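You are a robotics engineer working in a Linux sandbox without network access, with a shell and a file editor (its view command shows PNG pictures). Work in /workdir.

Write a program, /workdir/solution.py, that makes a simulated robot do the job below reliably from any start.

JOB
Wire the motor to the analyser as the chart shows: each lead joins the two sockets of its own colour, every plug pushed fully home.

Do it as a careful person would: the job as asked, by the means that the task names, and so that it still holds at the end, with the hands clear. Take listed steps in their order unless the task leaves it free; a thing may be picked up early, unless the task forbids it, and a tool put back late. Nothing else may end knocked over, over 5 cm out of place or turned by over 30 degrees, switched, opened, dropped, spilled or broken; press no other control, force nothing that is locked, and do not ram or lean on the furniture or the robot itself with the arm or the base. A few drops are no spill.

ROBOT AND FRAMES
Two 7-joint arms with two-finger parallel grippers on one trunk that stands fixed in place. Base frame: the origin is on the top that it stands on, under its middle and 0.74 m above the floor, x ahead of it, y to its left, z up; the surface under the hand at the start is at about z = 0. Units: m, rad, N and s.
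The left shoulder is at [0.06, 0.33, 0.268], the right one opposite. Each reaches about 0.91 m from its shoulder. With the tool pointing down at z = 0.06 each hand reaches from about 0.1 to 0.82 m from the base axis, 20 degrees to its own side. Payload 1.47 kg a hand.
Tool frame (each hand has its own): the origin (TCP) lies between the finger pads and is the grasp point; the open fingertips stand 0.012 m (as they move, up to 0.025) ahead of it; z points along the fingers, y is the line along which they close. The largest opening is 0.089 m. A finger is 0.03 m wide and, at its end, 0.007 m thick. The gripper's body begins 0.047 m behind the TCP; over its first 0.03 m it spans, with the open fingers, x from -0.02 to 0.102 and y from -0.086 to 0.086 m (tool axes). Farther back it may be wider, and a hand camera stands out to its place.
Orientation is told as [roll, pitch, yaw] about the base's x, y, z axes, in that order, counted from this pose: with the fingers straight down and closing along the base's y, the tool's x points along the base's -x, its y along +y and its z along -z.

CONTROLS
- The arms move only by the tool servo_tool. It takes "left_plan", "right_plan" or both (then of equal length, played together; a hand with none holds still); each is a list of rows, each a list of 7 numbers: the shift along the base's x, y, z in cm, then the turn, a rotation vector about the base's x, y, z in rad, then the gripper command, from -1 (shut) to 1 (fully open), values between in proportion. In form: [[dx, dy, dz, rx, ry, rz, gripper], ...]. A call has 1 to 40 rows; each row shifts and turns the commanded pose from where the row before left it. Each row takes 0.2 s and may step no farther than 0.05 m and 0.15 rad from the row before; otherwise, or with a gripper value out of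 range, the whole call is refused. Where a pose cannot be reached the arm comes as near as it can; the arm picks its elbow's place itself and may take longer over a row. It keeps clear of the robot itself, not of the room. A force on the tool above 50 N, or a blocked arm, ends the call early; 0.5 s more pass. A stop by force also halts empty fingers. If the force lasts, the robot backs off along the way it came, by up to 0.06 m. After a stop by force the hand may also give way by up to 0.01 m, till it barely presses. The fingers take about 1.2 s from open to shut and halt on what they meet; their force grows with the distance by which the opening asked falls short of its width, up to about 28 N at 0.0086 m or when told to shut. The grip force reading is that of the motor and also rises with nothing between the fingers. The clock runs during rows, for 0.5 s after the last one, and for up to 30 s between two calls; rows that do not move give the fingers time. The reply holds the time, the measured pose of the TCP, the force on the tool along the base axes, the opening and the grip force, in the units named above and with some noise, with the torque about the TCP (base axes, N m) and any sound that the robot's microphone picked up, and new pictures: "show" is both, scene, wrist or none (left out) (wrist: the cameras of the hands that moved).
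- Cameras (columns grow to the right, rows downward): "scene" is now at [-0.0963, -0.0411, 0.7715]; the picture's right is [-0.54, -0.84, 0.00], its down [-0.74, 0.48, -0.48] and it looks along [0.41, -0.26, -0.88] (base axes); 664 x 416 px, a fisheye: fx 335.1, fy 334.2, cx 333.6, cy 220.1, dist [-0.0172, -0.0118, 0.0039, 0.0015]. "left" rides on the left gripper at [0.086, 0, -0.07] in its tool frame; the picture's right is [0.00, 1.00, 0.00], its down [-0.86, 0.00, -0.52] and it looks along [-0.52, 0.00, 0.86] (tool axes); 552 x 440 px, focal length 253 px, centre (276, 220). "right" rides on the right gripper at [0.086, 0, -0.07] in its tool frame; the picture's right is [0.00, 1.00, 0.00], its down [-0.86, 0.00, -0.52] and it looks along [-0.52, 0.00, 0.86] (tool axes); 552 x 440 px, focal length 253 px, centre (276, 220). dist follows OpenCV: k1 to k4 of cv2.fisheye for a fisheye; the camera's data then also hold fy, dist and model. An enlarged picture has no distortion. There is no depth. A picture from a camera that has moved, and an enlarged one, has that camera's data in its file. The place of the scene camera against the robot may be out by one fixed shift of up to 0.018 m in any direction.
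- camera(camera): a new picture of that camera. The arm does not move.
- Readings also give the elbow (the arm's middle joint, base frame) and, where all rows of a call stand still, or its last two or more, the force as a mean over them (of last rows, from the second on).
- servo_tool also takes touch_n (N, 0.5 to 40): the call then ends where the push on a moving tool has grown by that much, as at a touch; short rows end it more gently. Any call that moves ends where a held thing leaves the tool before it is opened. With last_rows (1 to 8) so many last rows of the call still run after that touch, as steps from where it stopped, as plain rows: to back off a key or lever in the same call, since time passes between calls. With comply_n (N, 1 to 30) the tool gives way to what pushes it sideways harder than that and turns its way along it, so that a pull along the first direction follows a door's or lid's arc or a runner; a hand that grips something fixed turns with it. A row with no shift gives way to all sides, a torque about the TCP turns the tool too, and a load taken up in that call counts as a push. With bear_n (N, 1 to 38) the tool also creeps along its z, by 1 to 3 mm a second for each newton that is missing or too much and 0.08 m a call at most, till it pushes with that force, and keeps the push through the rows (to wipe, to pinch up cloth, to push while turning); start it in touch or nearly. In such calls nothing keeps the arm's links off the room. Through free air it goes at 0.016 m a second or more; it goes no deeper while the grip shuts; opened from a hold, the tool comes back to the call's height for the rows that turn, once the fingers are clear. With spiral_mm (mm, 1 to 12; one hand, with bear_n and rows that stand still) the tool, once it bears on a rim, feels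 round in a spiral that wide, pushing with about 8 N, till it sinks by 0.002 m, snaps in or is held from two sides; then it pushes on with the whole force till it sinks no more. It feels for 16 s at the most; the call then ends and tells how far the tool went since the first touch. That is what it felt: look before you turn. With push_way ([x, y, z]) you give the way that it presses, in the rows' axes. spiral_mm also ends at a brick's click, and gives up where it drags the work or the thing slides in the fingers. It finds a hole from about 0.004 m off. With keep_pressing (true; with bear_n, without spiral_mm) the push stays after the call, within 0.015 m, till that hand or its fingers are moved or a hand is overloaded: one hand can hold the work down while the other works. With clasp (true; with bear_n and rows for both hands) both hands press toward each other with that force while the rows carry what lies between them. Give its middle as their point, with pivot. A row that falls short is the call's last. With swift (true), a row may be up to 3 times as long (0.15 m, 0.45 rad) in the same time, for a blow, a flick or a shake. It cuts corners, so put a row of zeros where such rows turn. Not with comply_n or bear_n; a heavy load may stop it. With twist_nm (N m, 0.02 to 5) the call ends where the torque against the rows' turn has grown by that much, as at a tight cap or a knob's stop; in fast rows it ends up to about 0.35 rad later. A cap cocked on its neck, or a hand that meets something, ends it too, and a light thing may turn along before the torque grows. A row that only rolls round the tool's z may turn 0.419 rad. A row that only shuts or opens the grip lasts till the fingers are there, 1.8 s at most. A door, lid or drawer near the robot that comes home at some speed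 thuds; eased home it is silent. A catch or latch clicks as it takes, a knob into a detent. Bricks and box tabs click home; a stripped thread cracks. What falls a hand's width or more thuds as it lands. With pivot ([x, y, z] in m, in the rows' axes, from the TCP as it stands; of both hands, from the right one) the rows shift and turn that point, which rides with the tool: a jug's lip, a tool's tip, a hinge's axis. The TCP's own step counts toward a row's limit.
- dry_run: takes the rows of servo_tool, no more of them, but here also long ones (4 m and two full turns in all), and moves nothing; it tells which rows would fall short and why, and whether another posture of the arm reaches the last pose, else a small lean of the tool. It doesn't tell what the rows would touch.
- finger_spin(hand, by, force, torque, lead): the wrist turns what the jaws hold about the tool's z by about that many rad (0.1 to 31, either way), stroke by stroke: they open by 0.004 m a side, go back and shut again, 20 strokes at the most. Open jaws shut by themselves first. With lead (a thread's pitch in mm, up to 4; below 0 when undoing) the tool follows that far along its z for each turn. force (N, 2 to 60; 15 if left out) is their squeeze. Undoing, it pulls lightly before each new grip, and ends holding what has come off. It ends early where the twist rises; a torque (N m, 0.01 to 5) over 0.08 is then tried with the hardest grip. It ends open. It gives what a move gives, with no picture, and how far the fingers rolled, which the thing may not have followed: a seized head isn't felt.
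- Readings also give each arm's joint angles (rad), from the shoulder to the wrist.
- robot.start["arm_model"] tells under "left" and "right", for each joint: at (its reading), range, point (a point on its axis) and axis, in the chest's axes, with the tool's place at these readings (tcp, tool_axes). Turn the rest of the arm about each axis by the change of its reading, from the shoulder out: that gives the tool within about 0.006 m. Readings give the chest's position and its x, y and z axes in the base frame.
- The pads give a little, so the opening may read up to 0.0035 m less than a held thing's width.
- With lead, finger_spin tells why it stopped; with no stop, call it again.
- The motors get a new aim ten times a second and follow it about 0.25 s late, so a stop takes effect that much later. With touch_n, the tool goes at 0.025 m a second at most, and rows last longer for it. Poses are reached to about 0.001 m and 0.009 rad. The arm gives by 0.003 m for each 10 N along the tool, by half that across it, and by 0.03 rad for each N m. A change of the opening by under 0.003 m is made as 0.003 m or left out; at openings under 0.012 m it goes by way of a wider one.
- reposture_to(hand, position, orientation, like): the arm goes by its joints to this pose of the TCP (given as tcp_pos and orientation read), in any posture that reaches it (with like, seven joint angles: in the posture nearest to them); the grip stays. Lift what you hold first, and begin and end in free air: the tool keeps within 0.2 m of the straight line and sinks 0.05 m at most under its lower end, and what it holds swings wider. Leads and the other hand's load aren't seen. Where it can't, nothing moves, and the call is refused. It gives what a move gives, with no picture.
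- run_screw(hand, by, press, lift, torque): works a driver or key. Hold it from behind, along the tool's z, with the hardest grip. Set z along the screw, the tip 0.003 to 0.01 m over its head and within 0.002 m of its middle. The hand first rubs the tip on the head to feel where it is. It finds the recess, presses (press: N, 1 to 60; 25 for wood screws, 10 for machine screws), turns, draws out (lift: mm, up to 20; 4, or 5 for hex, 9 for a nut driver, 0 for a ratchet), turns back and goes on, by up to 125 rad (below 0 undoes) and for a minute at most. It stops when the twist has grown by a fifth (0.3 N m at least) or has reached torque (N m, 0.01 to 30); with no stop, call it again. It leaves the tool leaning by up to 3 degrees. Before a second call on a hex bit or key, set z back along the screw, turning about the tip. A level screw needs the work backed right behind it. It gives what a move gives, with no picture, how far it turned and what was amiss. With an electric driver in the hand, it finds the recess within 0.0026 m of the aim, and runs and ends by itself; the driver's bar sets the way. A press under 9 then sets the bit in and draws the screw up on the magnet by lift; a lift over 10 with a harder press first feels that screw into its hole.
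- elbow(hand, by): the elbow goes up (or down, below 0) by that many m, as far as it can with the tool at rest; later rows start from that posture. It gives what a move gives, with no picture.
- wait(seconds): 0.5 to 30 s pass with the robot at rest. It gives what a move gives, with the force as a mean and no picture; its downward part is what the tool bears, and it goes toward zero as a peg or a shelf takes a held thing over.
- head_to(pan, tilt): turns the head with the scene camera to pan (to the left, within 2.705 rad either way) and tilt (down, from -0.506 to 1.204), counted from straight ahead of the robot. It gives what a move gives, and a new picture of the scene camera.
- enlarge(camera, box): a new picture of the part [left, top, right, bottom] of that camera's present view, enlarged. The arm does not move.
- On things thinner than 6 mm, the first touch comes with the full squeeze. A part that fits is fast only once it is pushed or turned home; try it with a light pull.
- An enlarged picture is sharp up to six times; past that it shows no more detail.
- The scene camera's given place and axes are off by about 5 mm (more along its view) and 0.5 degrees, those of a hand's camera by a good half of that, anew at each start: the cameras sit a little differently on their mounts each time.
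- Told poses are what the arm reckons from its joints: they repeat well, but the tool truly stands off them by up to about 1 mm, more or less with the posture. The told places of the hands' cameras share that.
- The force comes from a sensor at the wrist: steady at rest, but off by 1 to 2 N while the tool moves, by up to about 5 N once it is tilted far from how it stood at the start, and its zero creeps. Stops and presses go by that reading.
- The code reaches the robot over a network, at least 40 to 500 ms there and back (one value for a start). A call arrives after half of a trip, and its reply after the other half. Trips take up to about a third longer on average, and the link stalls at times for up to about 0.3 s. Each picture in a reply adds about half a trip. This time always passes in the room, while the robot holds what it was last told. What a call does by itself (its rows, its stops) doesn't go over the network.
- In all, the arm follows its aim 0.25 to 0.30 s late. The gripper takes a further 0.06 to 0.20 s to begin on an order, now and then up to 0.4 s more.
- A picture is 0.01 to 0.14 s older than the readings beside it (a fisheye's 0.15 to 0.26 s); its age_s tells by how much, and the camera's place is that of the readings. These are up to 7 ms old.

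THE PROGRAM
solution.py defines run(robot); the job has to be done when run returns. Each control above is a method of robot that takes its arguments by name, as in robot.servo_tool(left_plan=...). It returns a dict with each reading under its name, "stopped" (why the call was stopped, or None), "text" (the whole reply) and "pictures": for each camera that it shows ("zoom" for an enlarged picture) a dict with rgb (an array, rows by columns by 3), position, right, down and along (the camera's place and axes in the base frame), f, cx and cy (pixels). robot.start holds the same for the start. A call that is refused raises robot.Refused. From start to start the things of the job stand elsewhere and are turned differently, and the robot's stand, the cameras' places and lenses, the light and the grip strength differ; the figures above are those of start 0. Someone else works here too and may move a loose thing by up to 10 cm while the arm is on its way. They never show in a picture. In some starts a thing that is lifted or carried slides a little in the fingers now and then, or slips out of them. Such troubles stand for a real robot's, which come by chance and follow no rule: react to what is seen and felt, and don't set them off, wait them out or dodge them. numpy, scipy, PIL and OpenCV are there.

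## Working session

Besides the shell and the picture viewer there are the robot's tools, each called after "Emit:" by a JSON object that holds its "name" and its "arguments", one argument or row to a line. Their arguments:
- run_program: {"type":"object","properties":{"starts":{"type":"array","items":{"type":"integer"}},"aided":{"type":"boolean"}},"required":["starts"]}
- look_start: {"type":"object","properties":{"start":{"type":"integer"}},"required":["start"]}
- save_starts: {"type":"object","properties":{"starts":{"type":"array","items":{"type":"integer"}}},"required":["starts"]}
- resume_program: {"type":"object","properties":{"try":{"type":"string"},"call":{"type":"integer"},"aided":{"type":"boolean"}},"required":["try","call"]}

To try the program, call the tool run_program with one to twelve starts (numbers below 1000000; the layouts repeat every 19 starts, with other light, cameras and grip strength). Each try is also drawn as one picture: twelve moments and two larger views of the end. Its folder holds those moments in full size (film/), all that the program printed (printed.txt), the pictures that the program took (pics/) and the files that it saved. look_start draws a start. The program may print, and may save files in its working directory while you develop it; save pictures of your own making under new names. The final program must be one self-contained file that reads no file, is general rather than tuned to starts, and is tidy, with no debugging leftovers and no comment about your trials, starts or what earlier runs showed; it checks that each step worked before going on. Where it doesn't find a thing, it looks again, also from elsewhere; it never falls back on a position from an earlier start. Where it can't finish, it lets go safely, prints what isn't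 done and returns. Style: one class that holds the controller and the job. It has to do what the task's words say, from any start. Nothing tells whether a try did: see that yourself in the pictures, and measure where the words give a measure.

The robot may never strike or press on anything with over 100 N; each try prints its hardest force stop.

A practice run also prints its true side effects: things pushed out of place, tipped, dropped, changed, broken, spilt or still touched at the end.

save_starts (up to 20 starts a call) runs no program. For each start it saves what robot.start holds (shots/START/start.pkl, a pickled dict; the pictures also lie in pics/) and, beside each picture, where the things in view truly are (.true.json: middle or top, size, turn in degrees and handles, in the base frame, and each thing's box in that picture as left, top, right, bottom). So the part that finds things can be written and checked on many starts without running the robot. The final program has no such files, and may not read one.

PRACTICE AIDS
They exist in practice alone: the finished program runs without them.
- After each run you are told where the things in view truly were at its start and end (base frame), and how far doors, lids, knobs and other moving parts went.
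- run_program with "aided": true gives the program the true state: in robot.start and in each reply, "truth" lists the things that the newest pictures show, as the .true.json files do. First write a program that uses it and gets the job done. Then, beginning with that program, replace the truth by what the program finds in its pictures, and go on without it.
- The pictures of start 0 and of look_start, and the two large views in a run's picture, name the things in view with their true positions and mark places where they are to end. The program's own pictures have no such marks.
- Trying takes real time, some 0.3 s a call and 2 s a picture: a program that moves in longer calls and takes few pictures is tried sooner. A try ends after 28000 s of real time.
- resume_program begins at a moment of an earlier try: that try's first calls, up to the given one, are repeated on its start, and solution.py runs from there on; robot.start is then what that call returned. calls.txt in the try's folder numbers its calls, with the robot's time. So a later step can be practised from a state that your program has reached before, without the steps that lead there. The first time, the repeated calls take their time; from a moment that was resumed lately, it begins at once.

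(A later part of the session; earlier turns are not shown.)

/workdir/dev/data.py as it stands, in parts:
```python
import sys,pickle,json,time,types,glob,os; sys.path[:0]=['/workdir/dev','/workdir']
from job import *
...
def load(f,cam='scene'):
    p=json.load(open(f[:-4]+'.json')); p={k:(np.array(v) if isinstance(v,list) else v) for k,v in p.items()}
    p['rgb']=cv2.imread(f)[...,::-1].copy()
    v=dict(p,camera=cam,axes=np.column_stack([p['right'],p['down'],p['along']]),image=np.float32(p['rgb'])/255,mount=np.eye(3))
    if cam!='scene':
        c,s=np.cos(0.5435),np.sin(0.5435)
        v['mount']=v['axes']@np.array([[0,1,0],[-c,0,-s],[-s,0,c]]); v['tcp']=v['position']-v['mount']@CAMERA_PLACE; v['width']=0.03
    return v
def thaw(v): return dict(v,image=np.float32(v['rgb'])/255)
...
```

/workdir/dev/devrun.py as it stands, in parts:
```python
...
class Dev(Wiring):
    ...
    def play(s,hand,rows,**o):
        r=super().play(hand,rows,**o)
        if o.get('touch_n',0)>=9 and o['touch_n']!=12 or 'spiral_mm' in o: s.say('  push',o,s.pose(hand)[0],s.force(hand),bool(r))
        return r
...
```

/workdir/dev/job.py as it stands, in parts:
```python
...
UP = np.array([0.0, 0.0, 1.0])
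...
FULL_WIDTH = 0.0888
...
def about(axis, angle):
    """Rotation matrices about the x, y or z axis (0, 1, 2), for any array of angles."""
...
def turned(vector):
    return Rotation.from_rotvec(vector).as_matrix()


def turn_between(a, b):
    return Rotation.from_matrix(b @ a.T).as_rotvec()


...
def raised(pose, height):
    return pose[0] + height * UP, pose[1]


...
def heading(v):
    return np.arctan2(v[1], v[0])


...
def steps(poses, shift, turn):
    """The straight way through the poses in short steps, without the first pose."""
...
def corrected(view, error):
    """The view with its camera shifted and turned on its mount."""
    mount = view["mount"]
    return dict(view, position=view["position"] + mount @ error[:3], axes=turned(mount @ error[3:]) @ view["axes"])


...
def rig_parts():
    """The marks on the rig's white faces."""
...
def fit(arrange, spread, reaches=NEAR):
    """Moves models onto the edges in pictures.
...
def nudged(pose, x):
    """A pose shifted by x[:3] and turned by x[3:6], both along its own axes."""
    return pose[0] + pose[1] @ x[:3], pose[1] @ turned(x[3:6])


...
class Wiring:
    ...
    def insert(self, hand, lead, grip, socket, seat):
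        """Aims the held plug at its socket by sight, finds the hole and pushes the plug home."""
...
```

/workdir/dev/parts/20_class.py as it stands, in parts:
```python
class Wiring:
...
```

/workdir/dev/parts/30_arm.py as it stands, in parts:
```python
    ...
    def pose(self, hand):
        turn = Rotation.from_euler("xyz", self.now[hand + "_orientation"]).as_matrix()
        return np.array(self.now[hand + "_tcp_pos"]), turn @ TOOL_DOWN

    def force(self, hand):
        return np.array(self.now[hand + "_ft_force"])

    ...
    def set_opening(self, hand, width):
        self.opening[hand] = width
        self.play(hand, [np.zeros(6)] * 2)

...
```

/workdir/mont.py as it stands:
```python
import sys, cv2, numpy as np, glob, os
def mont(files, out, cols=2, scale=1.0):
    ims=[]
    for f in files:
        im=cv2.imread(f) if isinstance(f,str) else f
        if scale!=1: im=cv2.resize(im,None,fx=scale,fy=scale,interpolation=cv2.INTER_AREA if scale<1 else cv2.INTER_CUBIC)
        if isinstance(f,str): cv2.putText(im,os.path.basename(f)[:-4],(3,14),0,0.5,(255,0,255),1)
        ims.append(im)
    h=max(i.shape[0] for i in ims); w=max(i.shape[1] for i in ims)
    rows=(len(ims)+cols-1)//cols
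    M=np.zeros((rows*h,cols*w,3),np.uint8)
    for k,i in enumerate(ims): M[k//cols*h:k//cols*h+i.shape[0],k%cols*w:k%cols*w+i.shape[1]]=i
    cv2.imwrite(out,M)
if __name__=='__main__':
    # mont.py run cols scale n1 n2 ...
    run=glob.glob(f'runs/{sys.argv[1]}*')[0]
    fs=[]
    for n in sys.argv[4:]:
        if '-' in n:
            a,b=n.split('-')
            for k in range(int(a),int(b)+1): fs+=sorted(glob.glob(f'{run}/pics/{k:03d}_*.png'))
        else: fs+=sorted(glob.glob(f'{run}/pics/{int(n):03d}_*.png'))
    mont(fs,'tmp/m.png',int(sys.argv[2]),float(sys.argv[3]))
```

```bash
cd /workdir; cut -c1-190 runs/016*/printed.txt | head -112
```

```text
#9 t16 cal left [ 0.0025 -0.0016 -0.0002  0.0027  0.0005  0.0003] [ 0.3904 -0.0411  0.    ]
#14 t26 cal right [ 0.0045  0.0006 -0.0086  0.0038 -0.0055 -0.0003] [ 0.392  -0.0397  0.    ]
#18 t31 == black
#21 t31 stock {'black': 2, 'blue': 2, 'orange': 2, 'yellow': 2} 1.8s
#21 t31 plan ('black', 'analyser') [0.1556 -0.2929 0.0093] h-144 t11.1 r76 | err [-3.5  2.4  5.7] true yaw210 tilt0 ('right', 35, 11, None) 0.1s
#23 t39 spot [0.1580 -0.2937 0.0046] h-151 t-0.5 r-1 [0.35 0.24] | err [-0.1  0.4 -1.5] true yaw210 tilt0
#23 t39 plan ('black', 'analyser') [0.1580 -0.2937 0.0046] h-151 t-0.5 r-1 | err [-0.1  0.4 -1.5] true yaw210 tilt0 ('right', 35, 12, None) 0.1s
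#25 t42 spot [0.1582 -0.2932 0.0054] h-151 t-0.4 r1 [0.27 0.6 ] | err [ 0.1  1.  -0.7] true yaw210 tilt0
#28 t47 track [0.1584 -0.2926 0.0075] h-150 t-3.8 r1 [0.04] | err [0.3 1.6 0.7] true yaw210 tilt0
#30 t51 track [0.1581 -0.2925 0.0078] h-150 t-4.3 r1 [0.24] | err [-0.1  1.6  0.9] true yaw210 tilt0
#32 t52 track [0.1585 -0.2923 0.0084] h-150 t-5.6 r1 [0.1] | err [0.3 1.8 1.1] true yaw210 tilt0
#33 t54 gripped w0.0168 [-20.9 0.0 28.3] b36.0 [ 0.1845 -0.277   0.0264]
#35 t70 carried w0.0173 [ 0.  -0.3 -0.4]
#37 t74 FAIL the black plug is not seen in the fingers ['wire:1237', 'insert:61', 'insert:1148', 'look_in_hand:54', 'look_in_hand:1110']
the black plug is not seen in the fingers
#41 t79 == black
#45 t82 stock {'black': 1, 'blue': 2, 'orange': 2, 'yellow': 2} 1.6s
#45 t82 plan ('black', 'analyser') [0.2071 -0.2729 0.0067] h-158 t0.9 r6 | err [-1.3 -0.3  0.9] true yaw201 tilt0 ('right', 43, 11, None) 0.5s
#47 t89 spot [0.2090 -0.2732 0.0053] h-158 t-0.0 r7 [0.58 0.71] | err [ 0.6 -0.6 -0.7] true yaw201 tilt0
#47 t89 FAIL no room for the fingers at the black plug ['wire:1226']
no room for the fingers at the black plug
#49 t91 == blue
#53 t94 stock {'black': 1, 'blue': 2, 'orange': 2, 'yellow': 2} 1.6s
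#53 t94 plan ('blue', 'analyser') [0.1455 -0.1906 0.0073] h-148 t28.0 r-1 | err [-2.1  2.1  6. ] true yaw202 tilt0 ('right', 35, 11, None) 0.1s
#55 t98 spot [0.1471 -0.1919 0.0048] h-158 t4.6 r-2 [0.75 0.4 ] | err [ 1.3 -0.1 -0.4] true yaw202 tilt0
#55 t98 plan ('blue', 'analyser') [0.1471 -0.1919 0.0048] h-158 t4.6 r-2 | err [ 1.3 -0.1 -0.4] true yaw202 tilt0 ('right', 35, 12, None) 0.1s
#57 t100 spot [0.1471 -0.1919 0.0050] h-158 t1.9 r-1 [0.75 0.41] | err [ 1.3 -0.1 -0.6] true yaw202 tilt0
#60 t104 track [0.1468 -0.1910 0.0072] h-158 t-1.4 r2 [0.75] | err [1.1 0.8 1. ] true yaw202 tilt0
#62 t108 track [0.1468 -0.1906 0.0076] h-158 t-2.1 r2 [0.75] | err [1.  1.2 1.3] true yaw202 tilt0
#63 t110 gripped w0.0127 [-20.2 0.0 28.7] b36.1 [ 0.1744 -0.1805  0.0268]
#65 t123 carried w0.0127 [-0.1 -0.5  0. ]
#67 t126 held [-20.1 1.4 28.7] b35.5 | err [ 1.  -1.2  1. ] true yaw-10 tilt87 rig [-1.9 -1.1 -0.4] 0.63
#69 t128 held [-20.1 1.7 28.6] b35.1 | err [ 0.4 -0.6  0.4] true yaw-10 tilt88 rig [-1.7 -1.1  0. ] 0.68
#71 t132   push {'touch_n': 9} [ 0.3818 -0.1106  0.0877] [ 0.6 -0.7  0.6] True
   #72 stop: stopped in row 10 (right hand): it sank and bears again, or is held from two sides; the commanded pose is now 
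#72 t138   push {'bear_n': 12, 'spiral_mm': 4, 'push_way': [0, 0, -1]} [ 0.3847 -0.1097  0.0797] [ 0.5 -0.8  1. ] True
#73 t142   push {'touch_n': 25} [ 0.3853 -0.1098  0.077 ] [ 1.4 -1.1  0.3] True
#74 t148   push {'touch_n': 34} [ 0.3853 -0.1101  0.0744] [ 1.4 -1.8  2.3] True
#76 t150 IN ('blue', 'analyser') | err [ 0.9  0.4 -6. ] true yaw-8 tilt90
#78 t153 == blue
#82 t156 stock {'black': 1, 'blue': 1, 'orange': 2, 'yellow': 2} 1.7s
#82 t156 plan ('blue', 'motor') [0.1614 -0.2275 0.0072] h-159 t-1.7 r-0 | err [-0.2 -0.  -1.1] true yaw221 tilt13 ('right', 35, 10, None) 0.1s
#84 t164 spot [0.1635 -0.2285 0.0046] h-152 t14.3 r2 [0.57 0.42] | err [ 1.1  0.1 -1. ] true yaw221 tilt13
#84 t164 plan ('blue', 'motor') [0.1635 -0.2285 0.0046] h-152 t14.3 r2 | err [ 1.1  0.1 -1. ] true yaw221 tilt13 ('right', 35, 11, None) 0.2s
#87 t167 spot [0.1633 -0.2282 0.0060] h-152 t15.8 r1 [0.68 0.43] | err [0.8 0.4 0.8] true yaw221 tilt13
#90 t170 track [0.1628 -0.2274 0.0066] h-151 t12.0 r1 [0.66] | err [0.4 1.3 0.7] true yaw221 tilt13
#92 t174 track [0.1623 -0.2274 0.0065] h-151 t12.4 r1 [0.53] | err [-0.1  1.3  0.7] true yaw221 tilt13
#93 t176 gripped w0.0127 [-16.1 0.0 30.2] b34.6 [ 0.1849 -0.2144  0.0288]
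#95 t194 carried w0.0127 [ 0.3 -0.6 -0.2]
#97 t197 held [-16.3 2.1 29.4] b35.5 | err [ 1.3 -1.1  0.8] true yaw52 tilt89 rig [ 1.5 -1.4  0.7] 0.73
#99 t199 held [-16.4 2.0 28.7] b36.2 | err [ 0.9 -0.4  0.5] true yaw52 tilt89 rig [ 3.  -1.1  1.3] 0.61
#101 t204   push {'touch_n': 9} [0.3603 0.0829 0.0872] [-0.1 -0.7  0.6] True
   #102 stop: stopped in row 10 (right hand): it sank and bears again, or is held from two sides; the commanded pose is now 
#102 t211   push {'bear_n': 12, 'spiral_mm': 4, 'push_way': [0, 0, -1]} [0.3546 0.0832 0.0789] [ 1.1 -0.5  1.3] True
#103 t216   push {'touch_n': 25} [0.3556 0.0833 0.078 ] [ 2.2 -0.9  0.3] True
#104 t221   push {'touch_n': 34} [0.3567 0.0835 0.0759] [ 0.3 -9.3 28.8] False
#106 t223 IN ('blue', 'motor') | err [ 0.4  1.  -5. ] true yaw53 tilt89
#108 t226 == orange
#112 t229 stock {'black': 1, 'blue': 0, 'orange': 2, 'yellow': 2} 1.4s
#112 t229 plan ('orange', 'motor') [0.2231 0.1274 0.0061] h-175 t22.5 r-3 | err [-2.7  1.2  3.9] true yaw189 tilt0 ('left', 35, 11, None) 0.1s
#114 t236 spot [0.2244 0.1248 0.0094] h-171 t3.4 r-1 [0.74 0.65] | err [-0.7 -0.7  4. ] true yaw189 tilt0
#114 t236 plan ('orange', 'motor') [0.2244 0.1248 0.0094] h-171 t3.4 r-1 | err [-0.7 -0.7  4. ] true yaw189 tilt0 ('left', 90, 8, '[0.2800 0.2300 0.0065] h-158 t-0.0 r-0') 6.2s
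#116 t245 spot [0.2234 0.1252 0.0088] h-171 t-1.0 r1 [0.74 0.69] | err [-1.7 -0.3  2.6] true yaw189 tilt0
#119 t249 track [0.2239 0.1249 0.0065] h-171 t2.7 r1 [0.75] | err [-1.2 -0.6  1. ] true yaw189 tilt0
#121 t252 track [0.2243 0.1252 0.0065] h-171 t1.5 r1 [0.63] | err [-0.8 -0.3  0.7] true yaw189 tilt0
#122 t254 gripped w0.0127 [-20.8 0.0 13.1] b91.3 [0.2367 0.1272 0.0276]
#124 t265 carried w0.0127 [0.1 0.5 0.4]
#128 t273 track [0.2696 0.2398 0.0072] h168 t-1.5 r1 [0.37] | err [-1.7 -0.3 -0. ] true yaw168 tilt0
#130 t279 track [0.2692 0.2392 0.0068] h167 t2.0 r3 [0.63] | err [-1.  -1.2  0.2] true yaw167 tilt4
#132 t281 track [0.2693 0.2396 0.0069] h166 t3.2 r3 [0.63] | err [-1.  -0.8  0.5] true yaw167 tilt4
#133 t283 gripped w0.0127 [-19.1 0.0 29.3] b34.1 [0.2967 0.2328 0.0276]
#135 t303 carried w0.0127 [0.  0.2 0.5]
#137 t306 held [-19.1 1.6 28.6] b34.5 | err [ 0.4 -1.6  1.5] true yaw6 tilt89 rig [-2.2 -3.6  0.5] 0.61
#139 t308 held [-19.3 1.3 28.5] b35.3 | err [ 0.3 -1.6  1.5] true yaw5 tilt89 rig [-2.1 -3.7  0.6] 0.64
#141 t314   push {'touch_n': 9} [0.3671 0.0211 0.0792] [0.7 0.9 1.7] True
   #142 ['heard: snap']
#142 t320   push {'touch_n': 25} [0.3672 0.0208 0.0739] [0.  0.7 1.2] True
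#144 t321 IN ('orange', 'motor') | err [ 0.5  1.5 -1. ] true yaw5 tilt89
#146 t324 == orange
#150 t326 stock {'black': 2, 'blue': 0, 'orange': 1, 'yellow': 2} 1.3s
#150 t326 plan ('orange', 'analyser') [0.2398 0.1469 0.0062] h99 t17.9 r0 | err [0.3 0.5 0.2] true yaw-11 tilt20 ('right', 43, 11, None) 2.9s
#152 t335 spot [0.2402 0.1464 0.0091] h99 t17.8 r6 [0.74 0.68] | err [ 0.7 -0.   3.2] true yaw-11 tilt20
#155 t339 track [0.2411 0.1462 0.0064] h101 t18.3 r4 [0.69] | err [1.9 0.8 0.5] true yaw10 tilt19
#157 t343 track [0.2432 0.1506 0.0066] h117 t11.5 r4 [0.53] | err [1.6 0.8 0.6] true yaw108 tilt9
#159 t345 track [0.2475 0.1597 0.0067] h119 t13.1 r3 [0.35] | err [1.3 1.2 1. ] true yaw120 tilt13
#159 t345 FAIL no room for the fingers at the orange plug ['wire:1230', 'settle:50', 'settle:1082']
no room for the fingers at the orange plug
#162 t349 == orange
#166 t352 stock {'black': 2, 'blue': 0, 'orange': 1, 'yellow': 2} 1.3s
#166 t352 plan ('orange', 'analyser') [0.2515 0.1588 0.0063] h102 t15.9 r1 | err [-93.5 130.4 -46. ] true yaw5 tilt90 ('right', 43, 11, None) 3.1s
#168 t360 spot [0.2519 0.1582 0.0082] h102 t16.4 r3 [0.75 0.71] | err [0.8 0.9 2. ] true yaw83 tilt18
#171 t364 track [0.2529 0.1588 0.0065] h102 t17.2 r4 [0.71] | err [1.9 1.5 0.5] true yaw83 tilt18
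#173 t367 track [0.2532 0.1586 0.0065] h101 t17.5 r4 [0.55] | err [2.  1.2 1.5] true yaw87 tilt14
#174 t369 gripped w0.0127 [-16.3 0.0 27.7] b42.5 [0.2574 0.1375 0.0304]
#176 t390 carried w0.0127 [ 0.4 -0.2 -0.2]
#178 t393 held [-16.4 1.4 26.5] b43.0 | err [ 1.7 -1.3  0.3] true yaw-72 tilt87 rig [-2.   1.2 -0.6] 0.57
#180 t395 held [-16.6 1.3 26.2] b43.8 | err [ 0.9 -1.7  0.6] true yaw-72 tilt88 rig [-1.4  1.6  0.1] 0.6
#182 t398   push {'touch_n': 9} [ 0.3827 -0.1727  0.0847] [ 0.4 -1.   0.9] True
   #183 stop: stopped in row 10 (right hand): it sank and bears again, or is held from two sides; the commanded pose is now 
#183 t406   push {'bear_n': 12, 'spiral_mm': 4, 'push_way': [0, 0, -1]} [ 0.3857 -0.1766  0.0762] [ 0.7 -0.5  2.8] True
#184 t409   push {'touch_n': 25} [ 0.3861 -0.1766  0.0759] [-0.7 -0.9  6.3] True
#185 t415   push {'touch_n': 34} [ 0.3863 -0.1763  0.0757] [-1.4 -1.5  9.5] True
#185 t415 FAIL the orange plug does not go home ['wire:1237', 'insert:61', 'insert:1165']
the orange plug does not go home
#189 t420 == yellow
#193 t422 stock {'black': 1, 'blue': 0, 'orange': 1, 'yellow': 2} 1.4s
#193 t422 plan ('yellow', 'motor') [0.2013 0.2358 0.0070] h-157 t-0.9 r-2 | err [0.5 1.7 0.8] true yaw204 tilt0 ('left', 35, 11, None) 0.1s
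#195 t429 spot [0.2009 0.2327 0.0096] h-156 t-2.4 r-2 [0.75 0.7 ] | err [ 0.1 -1.2  3.2] true yaw204 tilt0
#198 t432 track [0.2001 0.2331 0.0076] h-156 t-2.0 r0 [0.71] | err [-0.7 -0.8  1.3] true yaw204 tilt0
#200 t436 track [0.2000 0.2326 0.0076] h-156 t-1.8 r2 [0.73] | err [-0.9 -1.4  1.3] true yaw204 tilt0
#201 t438 gripped w0.0127 [-20.0 0.0 30.3] b34.5 [0.2279 0.2458 0.0266]
#203 t452 carried w0.0127 [0.4 0.3 0.7]
```

View /workdir/runs/016_start13/film.png

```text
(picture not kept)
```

```bash
cd /workdir; cat >> dev/data.py <<'E'
def V(run,n):
    d=glob.glob('/workdir/runs/%s*'%run)[0]; v=pickle.load(open('%s/v%04d.pkl'%(d,n),'rb'))
    f=[x for x in glob.glob('%s/pics/%03d_*.png'%(d,n))][0]; v['rgb']=cv2.imread(f)[...,::-1].copy(); return thaw(v)
def S(run,n,s=0):
    st,now=pickle.load(open(glob.glob('/workdir/runs/%s*/s%04d.pkl'%(run,n))[0],'rb')); w=Wiring.__new__(Wiring); w.__dict__.update(st); w.now=now; w.bench=None; return w
E
python3 mont.py 016 3 1 69 76 99 106 37 139
```

```text
(no output)
```

View /workdir/tmp/m.png

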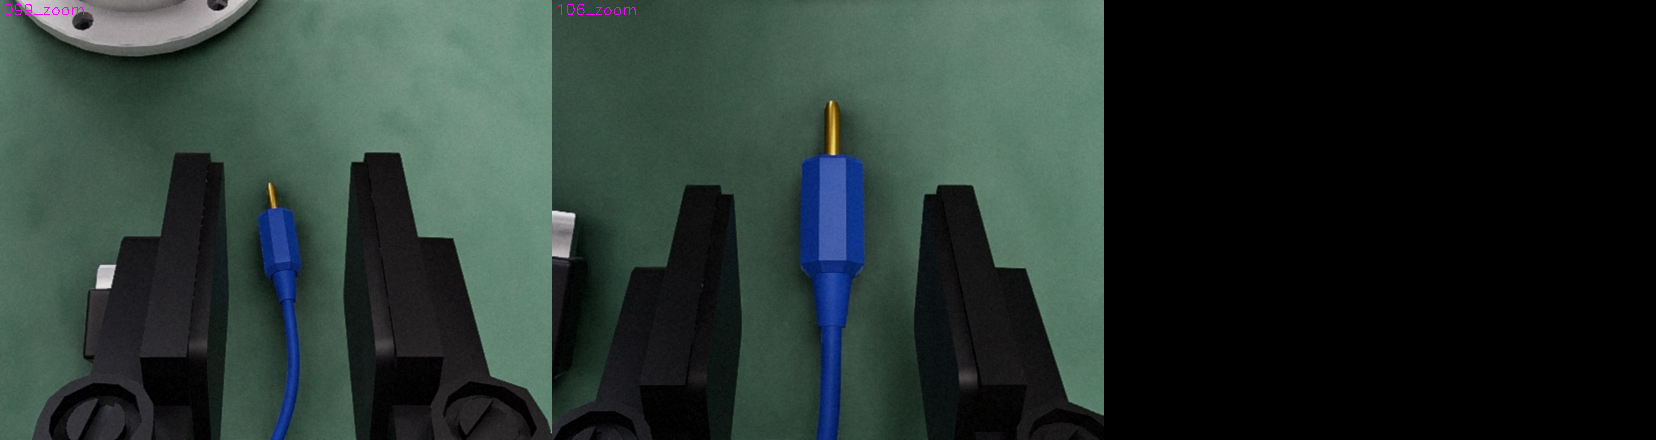

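```bash
cd /workdir; sed -n '1,32p' runs/016*/calls.txt | cut -c1-130; ls runs/016*/pics | grep png | head -30 | tr '\n' ' '; ls runs/016*/ | grep pkl | head -30 | tr '\n' ' '; tail -n 2 runs/016*/calls.txt | cut -c1-130
```

```text
1 1.5 s reposture_to
2 3.3 s reposture_to
3 4.5 s head_to
4 4.8 s camera
5 8.5 s reposture_to
6 8.7 s enlarge
7 13.3 s reposture_to
8 13.4 s enlarge
9 16.4 s reposture_to
10 19.4 s reposture_to
11 19.5 s enlarge
12 23.9 s reposture_to
13 24.1 s enlarge
14 26.5 s reposture_to
15 27.9 s camera
16 28.2 s enlarge
17 28.4 s enlarge
18 30.6 s wait
19 30.7 s enlarge
20 31.0 s enlarge
21 31.2 s camera
22 38.8 s reposture_to
23 38.9 s enlarge
24 41.8 s reposture_to
25 41.9 s enlarge
26 44.9 s servo_tool
27 46.8 s servo_tool
28 46.9 s enlarge
29 50.6 s servo_tool
30 50.7 s enlarge
31 52.2 s servo_tool
32 52.4 s enlarge
000_left.png 000_right.png 000_scene.png 003_scene.png 004_scene.png 006_zoom.png 009_zoom.png 013_zoom.png 015_zoom.png 018_scene.png 019_zoom.png 020_zoom.png 022_zoom.png 023_zoom.png 024_scene.png 027_zoom.png 029_zoom.png 033_zoom.png 036_zoom.png 038_zoom.png 042_scene.png 044_zoom.png 045_scene.png 051_zoom.png 052_zoom.png 053_scene.png 056_zoom.png 057_scene.png 060_zoom.png 061_zoom.png s0018.pkl s0041.pkl s0049.pkl s0078.pkl s0108.pkl s0146.pkl s0162.pkl s0189.pkl s0214.pkl v0000.pkl v0004.pkl v0006.pkl v0008.pkl v0011.pkl v0013.pkl v0015.pkl v0016.pkl v0017.pkl v0019.pkl v0020.pkl v0021.pkl v0023.pkl v0025.pkl v0028.pkl v0030.pkl v0032.pkl v0035.pkl v0037.pkl v0038.pkl v0043.pkl 243 554.5 s servo_tool
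244 556.6 s reposture_to
```

```bash
cd /workdir; python3 - <<'E'
s=open('dev/data.py').read()
s=s[:s.index("def V(run,n):")]+'''def rundir(run): return sorted(glob.glob('/workdir/runs/%s*'%run))[0]
def picfile(run,n):
    d=rundir(run); calls=[int(l.split()[0]) for l in open(d+'/calls.txt') if l.split()[3] in('head_to','camera','enlarge')]
    fs=[f for f in sorted(glob.glob(d+'/pics/*.png'),key=lambda f:int(os.path.basename(f).split('_')[0])) if '/000_' not in f]
    return dict(zip(calls[::-1],fs[::-1]))[n]
def V(run,n):
    v=pickle.load(open('%s/v%04d.pkl'%(rundir(run),n),'rb')); v['rgb']=cv2.imread(picfile(run,n))[...,::-1].copy(); return thaw(v)
def S(run,n):
    st,now=pickle.load(open('%s/s%04d.pkl'%(rundir(run),n),'rb')); w=Wiring.__new__(Wiring); w.__dict__.update(st); w.now=now; w.bench=None; return w
'''
open('dev/data.py','w').write(s)
E
cat > show.py <<'E'
import sys; sys.path.insert(0,'/workdir/dev')
from data import *
ims=[]
for n in sys.argv[4:]:
    run=sys.argv[1]
    if ':' in n: run,n=n.split(':')
    im=cv2.imread(picfile(run,int(n))); k=float(sys.argv[3]); im=cv2.resize(im,None,fx=k,fy=k,interpolation=cv2.INTER_AREA); cv2.putText(im,n,(3,14),0,0.5,(255,0,255),2); ims.append(im)
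mont(ims,'/workdir/tmp/m.png',int(sys.argv[2]),1)
E
python3 show.py 016 3 1 69 76 99 106 37 139
```

```text
(no output)
```

View /workdir/tmp/m.png

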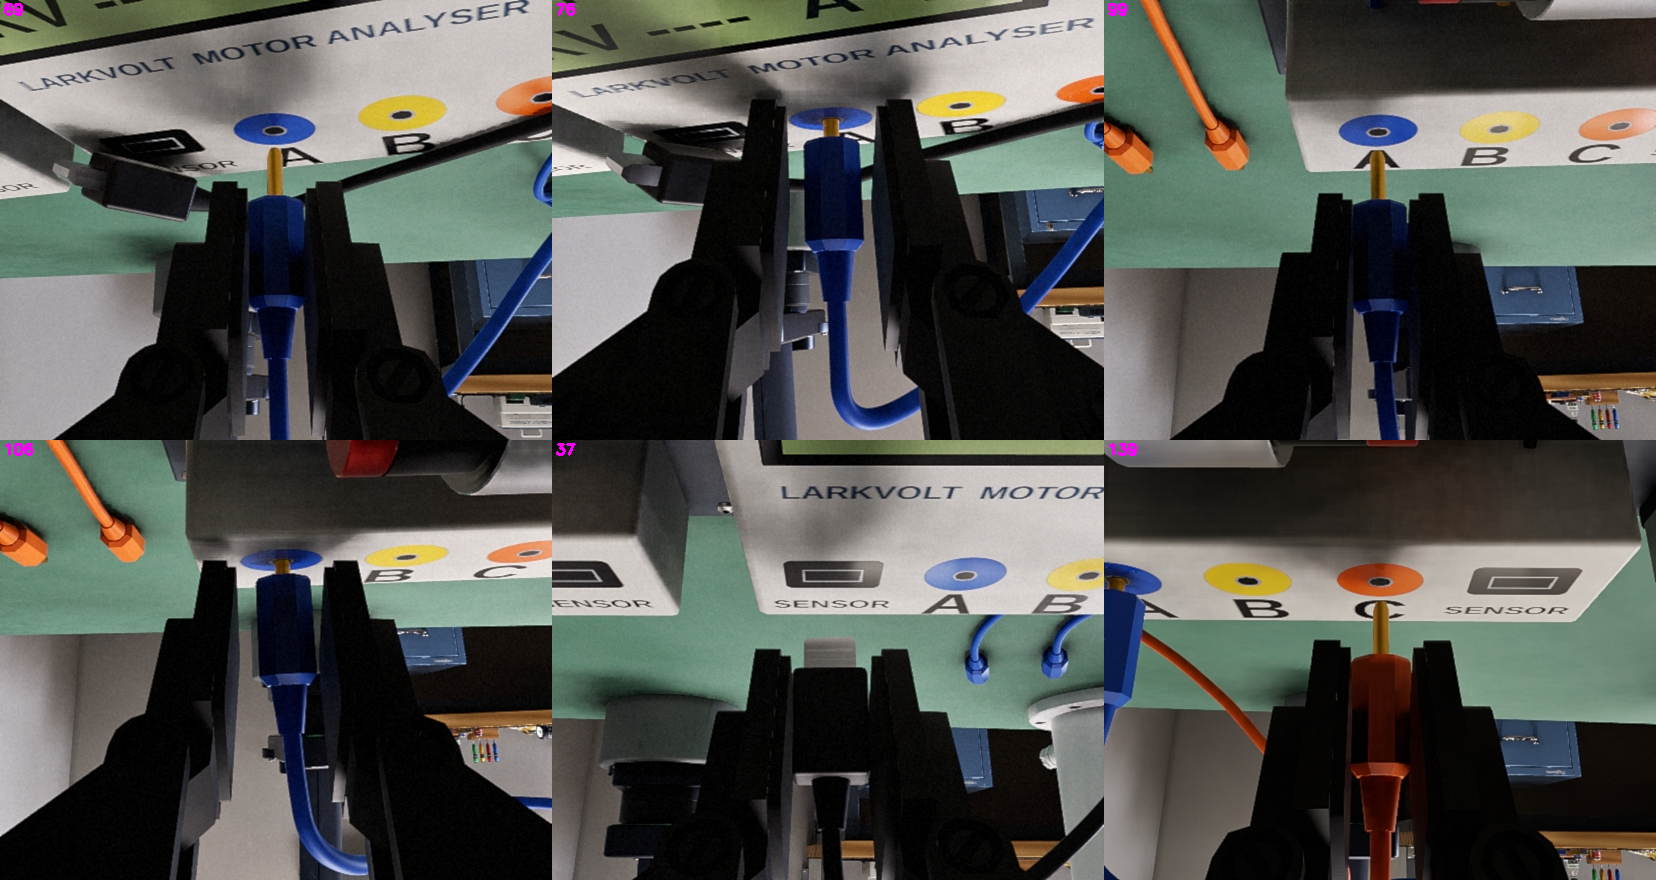

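```bash
cd /workdir; cat > solution.py <<'E'
import sys; sys.path.insert(0,'/workdir/dev')
import numpy as np
def run(robot):
    h='right'
    def show(tag,s):
        T=[t for t in s.get('truth') or [] if t['name']=='blue phase plug' and t['centre'][2]>0.03]
        print(tag,s[h+'_tcp_pos'],s[h+'_orientation'],s[h+'_ft_force'],s[h+'_torque'],s[h+'_width'],[l for l in s['text'].split('\n') if 'heard' in l],[(t['centre'],t['tilt'],t['yaw']) for t in T])
    def mv(d,g=-1,**k): return robot.servo_tool(**{h+'_plan':[[*(np.array(d)/20).tolist(),0,0,0,g]]*2+[[0,0,0,0,0,0,g]]*2},**k)
    show('0',mv([0,0,0],show='wrist')); robot.enlarge(camera=h,box=[230,220,322,320])
    for k in range(7): s=mv([0,0,-1.5],show='wrist' if k in(3,6) else 'none'); show(k,s)
    robot.enlarge(camera=h,box=[230,220,322,320])
    s=mv([0,0,8]); show('up',s)
    s=mv([0,0,0],g=-0.55); s=mv([0,0,0],g=-0.55,show='wrist'); show('open',s); robot.enlarge(camera=h,box=[230,220,322,320])
    s=mv([0,0,0]); s=mv([0,0,0],show='wrist'); show('shut',s)
    for k in range(9): s=mv([0,0,-1.5],show='wrist' if k==8 else 'none'); show(k,s)
    robot.enlarge(camera=h,box=[230,220,322,320])
E
```

```text
(no output)
```

Emit:
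{"name": "resume_program", "arguments": {
  "try": "016_start13",
  "call": 72,
  "aided": true
}}

```text
start 13: the program ran to its end; ended at 174 s after 26 calls; force stops 0; side effects: test rig is still touched; a lead is still touched; picture: runs/017_start13/film.png
truly, at the start (base frame, m): blue phase lead middle [0.265, -0.204, 0.005]; blue phase plug middle [0.156, -0.189, 0.006], turned 112.0 degrees; blue phase plug middle [0.171, -0.228, 0.006], turned 112.0 degrees; yellow phase lead middle [0.298, 0.301, 0.003]; yellow phase plug middle [0.193, 0.276, 0.006], turned 114.0 degrees; yellow phase plug middle [0.21, 0.238, 0.006], turned 114.0 degrees; orange phase lead middle [0.336, 0.165, 0.003]; orange phase plug middle [0.228, 0.169, 0.006], turned 99.0 degrees; orange phase plug middle [0.235, 0.127, 0.006], turned 99.0 degrees; sensor lead middle [0.269, -0.254, 0.003]; sensor plug middle [0.169, -0.288, 0.006], turned 120.0 degrees; sensor plug middle [0.189, -0.324, 0.006], turned 120.0 degrees; motor test rig middle [0.39, -0.04, 0.027], turned -83.0 degrees; wiring chart middle [0.641, -0.013, 0.133], turned -96.0 degrees
truly, at the end (base frame, m): blue phase lead middle [0.307, -0.181, 0.041]; blue phase plug middle [0.363, -0.107, 0.059], turned -98.0 degrees; blue phase plug middle [0.172, -0.223, 0.007], turned 124.0 degrees; yellow phase lead middle [0.298, 0.301, 0.003]; yellow phase plug middle [0.193, 0.276, 0.006], turned 114.0 degrees; yellow phase plug middle [0.21, 0.238, 0.006], turned 114.0 degrees; orange phase lead middle [0.336, 0.165, 0.003]; orange phase plug middle [0.228, 0.169, 0.006], turned 99.0 degrees; orange phase plug middle [0.235, 0.127, 0.006], turned 99.0 degrees; sensor lead middle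 [0.336, -0.196, 0.029]; sensor plug middle [0.352, -0.071, 0.053], turned -50.0 degrees; sensor plug middle [0.22, -0.268, 0.006], turned 111.0 degrees; motor test rig middle [0.39, -0.04, 0.027], turned -83.0 degrees; wiring chart middle [0.641, -0.013, 0.133], turned -96.0 degrees
1] [0.03, 0.08, 0.0] 0.0127 [] [([0.363, -0.107, 0.061], 3, -99.0)]
1 [0.385, -0.1095, 0.0795] [0.038, -0.632, 2.946] [-1.7, -2.5, 8.8] [0.01, 0.22, 0.02] 0.0127 [] [([0.363, -0.107, 0.061], 3, -99.0)]
2 [0.3852, -0.1094, 0.0793] [0.04, -0.637, 2.946] [-3.0, -3.8, 14.7] [-0.04, 0.41, 0.06] 0.0127 [] [([0.363, -0.107, 0.061], 4, -99.0)]
3 [0.3852, -0.1095, 0.0793] [0.042, -0.639, 2.946] [-3.7, -4.5, 17.4] [-0.02, 0.48, 0.05] 0.0127 [] [([0.363, -0.107, 0.06], 4, -99.0)]
4 [0.3854, -0.1094, 0.0791] [0.042, -0.641, 2.948] [-4.1, -4.9, 20.1] [-0.03, 0.55, 0.08] 0.0127 [] [([0.364, -0.107, 0.06], 4, -99.0)]
5 [0.3857, -0.1095, 0.0782] [0.042, -0.641, 2.946] [-3.4, -5.6, 23.6] [-0.05, 0.59, 0.1] 0.0127 [] [([0.364, -0.107, 0.06], 5, -99.0)]
6 [0.386, -0.1094, 0.0772] [0.042, -0.641, 2.948] [-3.8, -5.9, 24.8] [-0.05, 0.59, 0.11] 0.0127 [] [([0.364, -0.107, 0.06], 5, -99.0)]
up [0.3855, -0.1096, 0.0775] [0.036, -0.627, 2.946] [0.4, -2.0, 3.8] [0.03, 0.04, 0.0] 0.0127 [] [([0.364, -0.107, 0.06], 4, -99.0)]
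open [0.3852, -0.1098, 0.0778] [0.037, -0.625, 2.946] [0.4, -0.5, 0.1] [0.04, 0.04, -0.04] 0.0196 [] [([0.362, -0.108, 0.06], 0, -96.0)]
shut [0.3852, -0.1099, 0.0778] [0.037, -0.625, 2.946] [0.1, -1.2, 0.2] [0.02, 0.03, -0.01] 0.0132 [] [([0.362, -0.107, 0.061], 3, -95.0)]
0 [0.3853, -0.1099, 0.0777] [0.037, -0.628, 2.946] [0.2, -2.4, 7.8] [0.02, 0.2, 0.01] 0.0132 [] [([0.362, -0.107, 0.06], 3, -95.0)]
1 [0.3856, -0.1097, 0.0772] [0.038, -0.63, 2.948] [-0.3, -2.6, 9.9] [-0.01, 0.25, 0.04] 0.0132 [] [([0.363, -0.107, 0.06], 3, -95.0)]
2 [0.3857, -0.1097, 0.0767] [0.038, -0.633, 2.948] [-1.4, -3.3, 13.4] [-0.01, 0.36, 0.04] 0.0132 [] [([0.363, -0.107, 0.06], 3, -95.0)]
3 [0.3859, -0.1097, 0.0761] [0.038, -0.636, 2.948] [-1.9, -3.8, 16.2] [0.0, 0.45, 0.06] 0.0132 [] [([0.363, -0.107, 0.059], 3, -95.0)]
4 [0.3861, -0.1097, 0.0756] [0.039, -0.637, 2.95] [-2.6, -4.3, 18.9] [-0.01, 0.5, 0.08] 0.0132 [] [([0.363, -0.107, 0.059], 3, -96.0)]
5 [0.3859, -0.1099, 0.0746] [0.04, -0.639, 2.95] [-3.1, -4.8, 21.3] [-0.01, 0.53, 0.09] 0.0127 [] [([0.363, -0.107, 0.059], 3, -97.0)]
6 [0.3861, -0.1098, 0.0741] [0.036, -0.637, 2.953] [-3.5, -5.3, 23.1] [0.05, 0.5, 0.13] 0.0127 [] [([0.363, -0.107, 0.059], 3, -98.0)]
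7 [0.3861, -0.1098, 0.074] [0.036, -0.637, 2.953] [-3.4, -6.3, 27.8] [0.03, 0.56, 0.12] 0.0127 [] [([0.363, -0.107, 0.059], 3, -98.0)]
8 [0.3861, -0.1098, 0.074] [0.037, -0.639, 2.953] [-4.8, -7.8, 33.8] [0.04, 0.59, 0.12] 0.0127 [] [([0.363, -0.107, 0.059], 3, -98.0)]
```

```bash
cd /workdir; cat > solution.py <<'E'
import sys; sys.path.insert(0,'/workdir/dev')
from devrun import *
def run(robot):
    st,now=pickle.load(open('/workdir/runs/016_start13/s0108.pkl','rb'))
    w=Wiring.__new__(Wiring); w.__dict__.update(st); w.robot=robot; h='left'; w.now=robot.wait(seconds=0.5); w.opening[h]=0
    def T():
        s=robot.camera(camera=h) if 0 else robot.servo_tool(left_plan=[[0]*6+[2*w.opening[h]/FULL_WIDTH-1]],show='wrist'); w.now=s
        return [(t['centre'],t['tilt']) for t in s['truth'] if t['name']=='orange phase plug' and t['centre'][2]>0.03]
    def go(pose,pace,touch=None):
        poses=[w.pose(h),pose]; way=poses[:1]+steps(poses,pace,0.02)
        return w.play(h,[np.r_[p1-p0,turn_between(R0,R1)] for (p0,R0),(p1,R1) in zip(way,way[1:])],**({'touch_n':touch} if touch else {}))
    p,R=w.pose(h); yaw=heading(R[:,0]); print(p,w.now[h+'_orientation'],T())
    R0=about(2,yaw)@np.diag([1,-1,-1])@about(1,-np.radians(35)); T0=(p+0.0005*UP,R0); A=about(2,yaw)
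    tip=p-A@(0.0195,0,0)-0.0425*UP
    def regrip():
        w.set_opening(h,0.019); go(T0,0.002); w.set_opening(h,0)
    regrip()
    for roll,pitch in [(0,0),(0,2),(0,-2),(0,4),(0,-4),(1.5,0),(-1.5,0),(3,0)]:
        go(raised(T0,0.017),0.001); f=w.force(h); out=T()
        D=A@turned(np.radians([roll,pitch,0]))@A.T; c=tip+0.004*UP
        P=(c+D@(T0[0]-c),D@R0)
        go(raised(P,0.017),0.002); tr=T(); w.snapped=False; log=[]
        go(raised(P,0.007),0.0007,9); log.append((round((w.pose(h)[0][2]-P[0][2])*1000,1)))
        for k in range(14):
            w.play(h,[np.r_[0,0,-0.0005,0,0,0]]*2+[np.zeros(6)]*1); log.append((round((w.pose(h)[0][2]-P[0][2])*1000,1),*w.force(h).tolist()))
            if w.snapped or w.force(h)[2]>23: break
        print(roll,pitch,'out',out[0][0][2],tr,'SNAP' if w.snapped else 'jam',log[0],log[-3:],T(),flush=True)
        if not w.snapped:
            w.play(h,[np.r_[0,0,0.002,0,0,0]]*3); w.set_opening(h,0.019); go(raised(T0,0.006),0.002); x=T(); w.set_opening(h,0)
            go(raised(T0,-0.008),0.0007,22); print('     retry',x,w.snapped,T())
        else: go(raised(w.pose(h),-0.008),0.0007,15)
        regrip()
E
```

```text
(no output)
```

Emit:
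{"name": "resume_program", "arguments": {
  "try": "016_start13",
  "call": 142,
  "aided": true
}}

```text
start 13: the program ran to its end; ended at 671 s after 224 calls; force stops 0; side effects: test rig is still touched; picture: runs/018_start13/film.png
truly, at the start (base frame, m): blue phase lead middle [0.265, -0.204, 0.005]; blue phase plug middle [0.156, -0.189, 0.006], turned 112.0 degrees; blue phase plug middle [0.171, -0.228, 0.006], turned 112.0 degrees; yellow phase lead middle [0.298, 0.301, 0.003]; yellow phase plug middle [0.193, 0.276, 0.006], turned 114.0 degrees; yellow phase plug middle [0.21, 0.238, 0.006], turned 114.0 degrees; orange phase lead middle [0.336, 0.165, 0.003]; orange phase plug middle [0.228, 0.169, 0.006], turned 99.0 degrees; orange phase plug middle [0.235, 0.127, 0.006], turned 99.0 degrees; sensor lead middle [0.269, -0.254, 0.003]; sensor plug middle [0.169, -0.288, 0.006], turned 120.0 degrees; sensor plug middle [0.189, -0.324, 0.006], turned 120.0 degrees; motor test rig middle [0.39, -0.04, 0.027], turned -83.0 degrees; wiring chart middle [0.641, -0.013, 0.133], turned -96.0 degrees
truly, at the end (base frame, m): blue phase lead middle [0.301, -0.018, 0.08]; blue phase plug middle [0.361, -0.107, 0.06], turned -119.0 degrees; blue phase plug middle [0.337, 0.078, 0.06], turned -31.0 degrees; yellow phase lead middle [0.298, 0.301, 0.003]; yellow phase plug middle [0.193, 0.276, 0.006], turned 114.0 degrees; yellow phase plug middle [0.21, 0.238, 0.006], turned 114.0 degrees; orange phase lead middle [0.191, 0.019, 0.026]; orange phase plug middle [0.239, 0.132, 0.007], turned 152.0 degrees; orange phase plug middle [0.305, 0.006, 0.046], turned -59.0 degrees; sensor lead middle [0.336, -0.196, 0.029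]; sensor plug middle [0.35, -0.071, 0.053], turned -49.0 degrees; sensor plug middle [0.22, -0.268, 0.006], turned 111.0 degrees; motor test rig middle [0.389, -0.04, 0.027], turned -83.0 degrees; wiring chart middle [0.641, -0.013, 0.133], turned -96.0 degrees
[0.3669 0.021  0.074 ] [0.0, -0.614, -3.038] [([0.347, 0.019, 0.055], 1)]
0 0 out 0.073 [([0.347, 0.019, 0.072], 1)] SNAP 8.5 [(np.float64(3.5), 0.0, 2.9, 13.3), (np.float64(3.0), -0.4, 3.4, 15.0), (np.float64(-0.6), 0.4, 1.7, 9.6)] [([0.347, 0.019, 0.054], 1)]
0 2 out 0.072 [([0.348, 0.019, 0.072], 1)] jam 8.3 [(np.float64(3.6), -3.4, 4.6, 18.8), (np.float64(3.4), -4.1, 5.6, 21.3), (np.float64(3.2), -3.6, 6.1, 23.6)] [([0.348, 0.019, 0.059], 3)]
     retry [([0.347, 0.019, 0.059], 1)] False [([0.347, 0.019, 0.056], 1)]
0 -2 out 0.074 [([0.346, 0.019, 0.074], 2)] SNAP 7.4 [(np.float64(1.4), -2.1, 3.0, 15.5), (np.float64(1.2), -2.2, 3.3, 16.0), (np.float64(-1.2), -2.0, 2.5, 12.8)] [([0.347, 0.019, 0.055], 2)]
0 4 out 0.073 [([0.349, 0.019, 0.073], 3)] jam 8.2 [(np.float64(3.8), -3.7, 4.4, 19.7), (np.float64(3.6), -4.4, 5.3, 21.9), (np.float64(3.4), -4.7, 6.0, 24.1)] [([0.349, 0.019, 0.06], 4)]
     retry [([0.347, 0.019, 0.06], 1)] False [([0.347, 0.019, 0.057], 1)]
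0 -4 out 0.07 [([0.343, 0.018, 0.077], 9)] jam 8.5 [(np.float64(2.7), -2.0, 3.6, 20.7), (np.float64(1.7), -1.9, 4.9, 20.9), (np.float64(0.8), -2.0, 3.4, 20.5)] [([0.343, 0.017, 0.067], 10)]
     retry [([0.305, 0.006, 0.046], 90)] False [([0.305, 0.006, 0.046], 91)]
1.5 0 out 0.046 [([0.305, 0.006, 0.046], 91)] jam 6.9 [(np.float64(-3.5), 1.3, 0.8, 5.5), (np.float64(-3.8), 1.0, 1.3, 7.6), (np.float64(-4.1), 1.0, 1.4, 7.4)] [([0.305, 0.006, 0.046], 91)]
     retry [([0.305, 0.006, 0.046], 91)] False [([0.305, 0.006, 0.046], 91)]
-1.5 0 out 0.046 [([0.305, 0.006, 0.046], 91)] jam 6.5 [(np.float64(-3.4), 1.2, 0.7, 5.8), (np.float64(-3.7), 1.1, 1.2, 7.8), (np.float64(-4.4), 1.6, 1.2, 9.2)] [([0.305, 0.006, 0.046], 91)]
     retry [([0.305, 0.006, 0.046], 91)] False [([0.305, 0.006, 0.046], 91)]
3 0 out 0.046 [([0.305, 0.006, 0.046], 91)] jam 7.1 [(np.float64(-2.7), 1.0, 0.8, 5.7), (np.float64(-3.0), 0.9, 1.0, 7.4), (np.float64(-3.7), 0.9, 1.4, 9.2)] [([0.305, 0.006, 0.046], 91)]
     retry [([0.305, 0.006, 0.046], 91)] False [([0.305, 0.006, 0.046], 91)]
```

```bash
cd /workdir; cat > tmp/t8.py <<'E'
import sys; sys.path.insert(0,'dev')
from data import *
w=S('016',18); parts=rig_parts(); rig=(np.array([0.390,-0.040,0]),w.rig[1]); print(np.degrees(heading(rig[1][:,0])))
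def raw(v,e):
    m=v['mount']; return dict(v,position=v['position']-m@e[:3],axes=turned(m@e[3:]).T@v['axes'])
for h,cal,ns in (('left',(6,8),(137,139,203,205,233,235)),('right',(11,13),(37,67,69,97,99,178,180))):
    ns=[n for n in ns if os.path.exists(rundir('016')+'/v%04d.pkl'%n)]
    e=w.mount_error[h]; vs=[corrected(V('016',n),e) for n in cal]+[V('016',n) for n in ns]
    for fs in (1e-6,0.02):
        def arr(x):
            p,R=nudged(rig,np.r_[x[:2],0,0,0,x[2]]); out=[]
            for v,sl in zip(vs,x[10:].reshape(-1,6)):
                c=corrected(v,x[3:9]); c['f']=v['f']*(1+x[9]); c['fy']=c['f']; t=v['tcp']; D=turned(sl[3:])
                c['position']=t+sl[:3]+D@(c['position']-t); c['axes']=D@c['axes']; out.append((c,parts,(p,R)))
            return out
        x,sh=fit(arr,[.003,.003,.01]+[.004]*3+[.008]*3+[fs]+([0.0007]*3+[0.002]*3)*len(vs),(0.004,0.003,0.002,0.0015,0.0012,0.001))
        print(h,'rig',x[:3],'mount',e+x[3:9],'f',round(x[9],4),np.round(sh,2)); print((x[10:].reshape(-1,6)[:,:3]*1000).round(1).tolist())
E
python3 tmp/t8.py
```

```text
6.84819857772392Traceback (most recent call last):
  File "/workdir/tmp/t8.py", line 16, in <module>
    x,sh=fit(arr,[.003,.003,.01]+[.004]*3+[.008]*3+[fs]+([0.0007]*3+[0.002]*3)*len(vs),(0.004,0.003,0.002,0.0015,0.0012,0.001))
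         ~~~^^^^^^^^^^^^^^^^^^^^^^^^^^^^^^^^^^^^^^^^^^^^^^^^^^^^^^^^^^^^^^^^^^^^^^^^^^^^^^^^^^^^^^^^^^^^^^^^^^^^^^^^^^^^^^^^^^^
  File "/workdir/dev/job.py", line 326, in fit
    matches = [edges(*entry, reach) for entry in arrange(x)]
                                                 ~~~~~~~^^^
  File "/workdir/tmp/t8.py", line 13, in arr
    c=corrected(v,x[3:9]); c['f']=v['f']*(1+x[9]); c['fy']=c['f']; t=v['tcp']; D=turned(sl[3:])
                                                                     ~^^^^^^^
KeyError: 'tcp'
```

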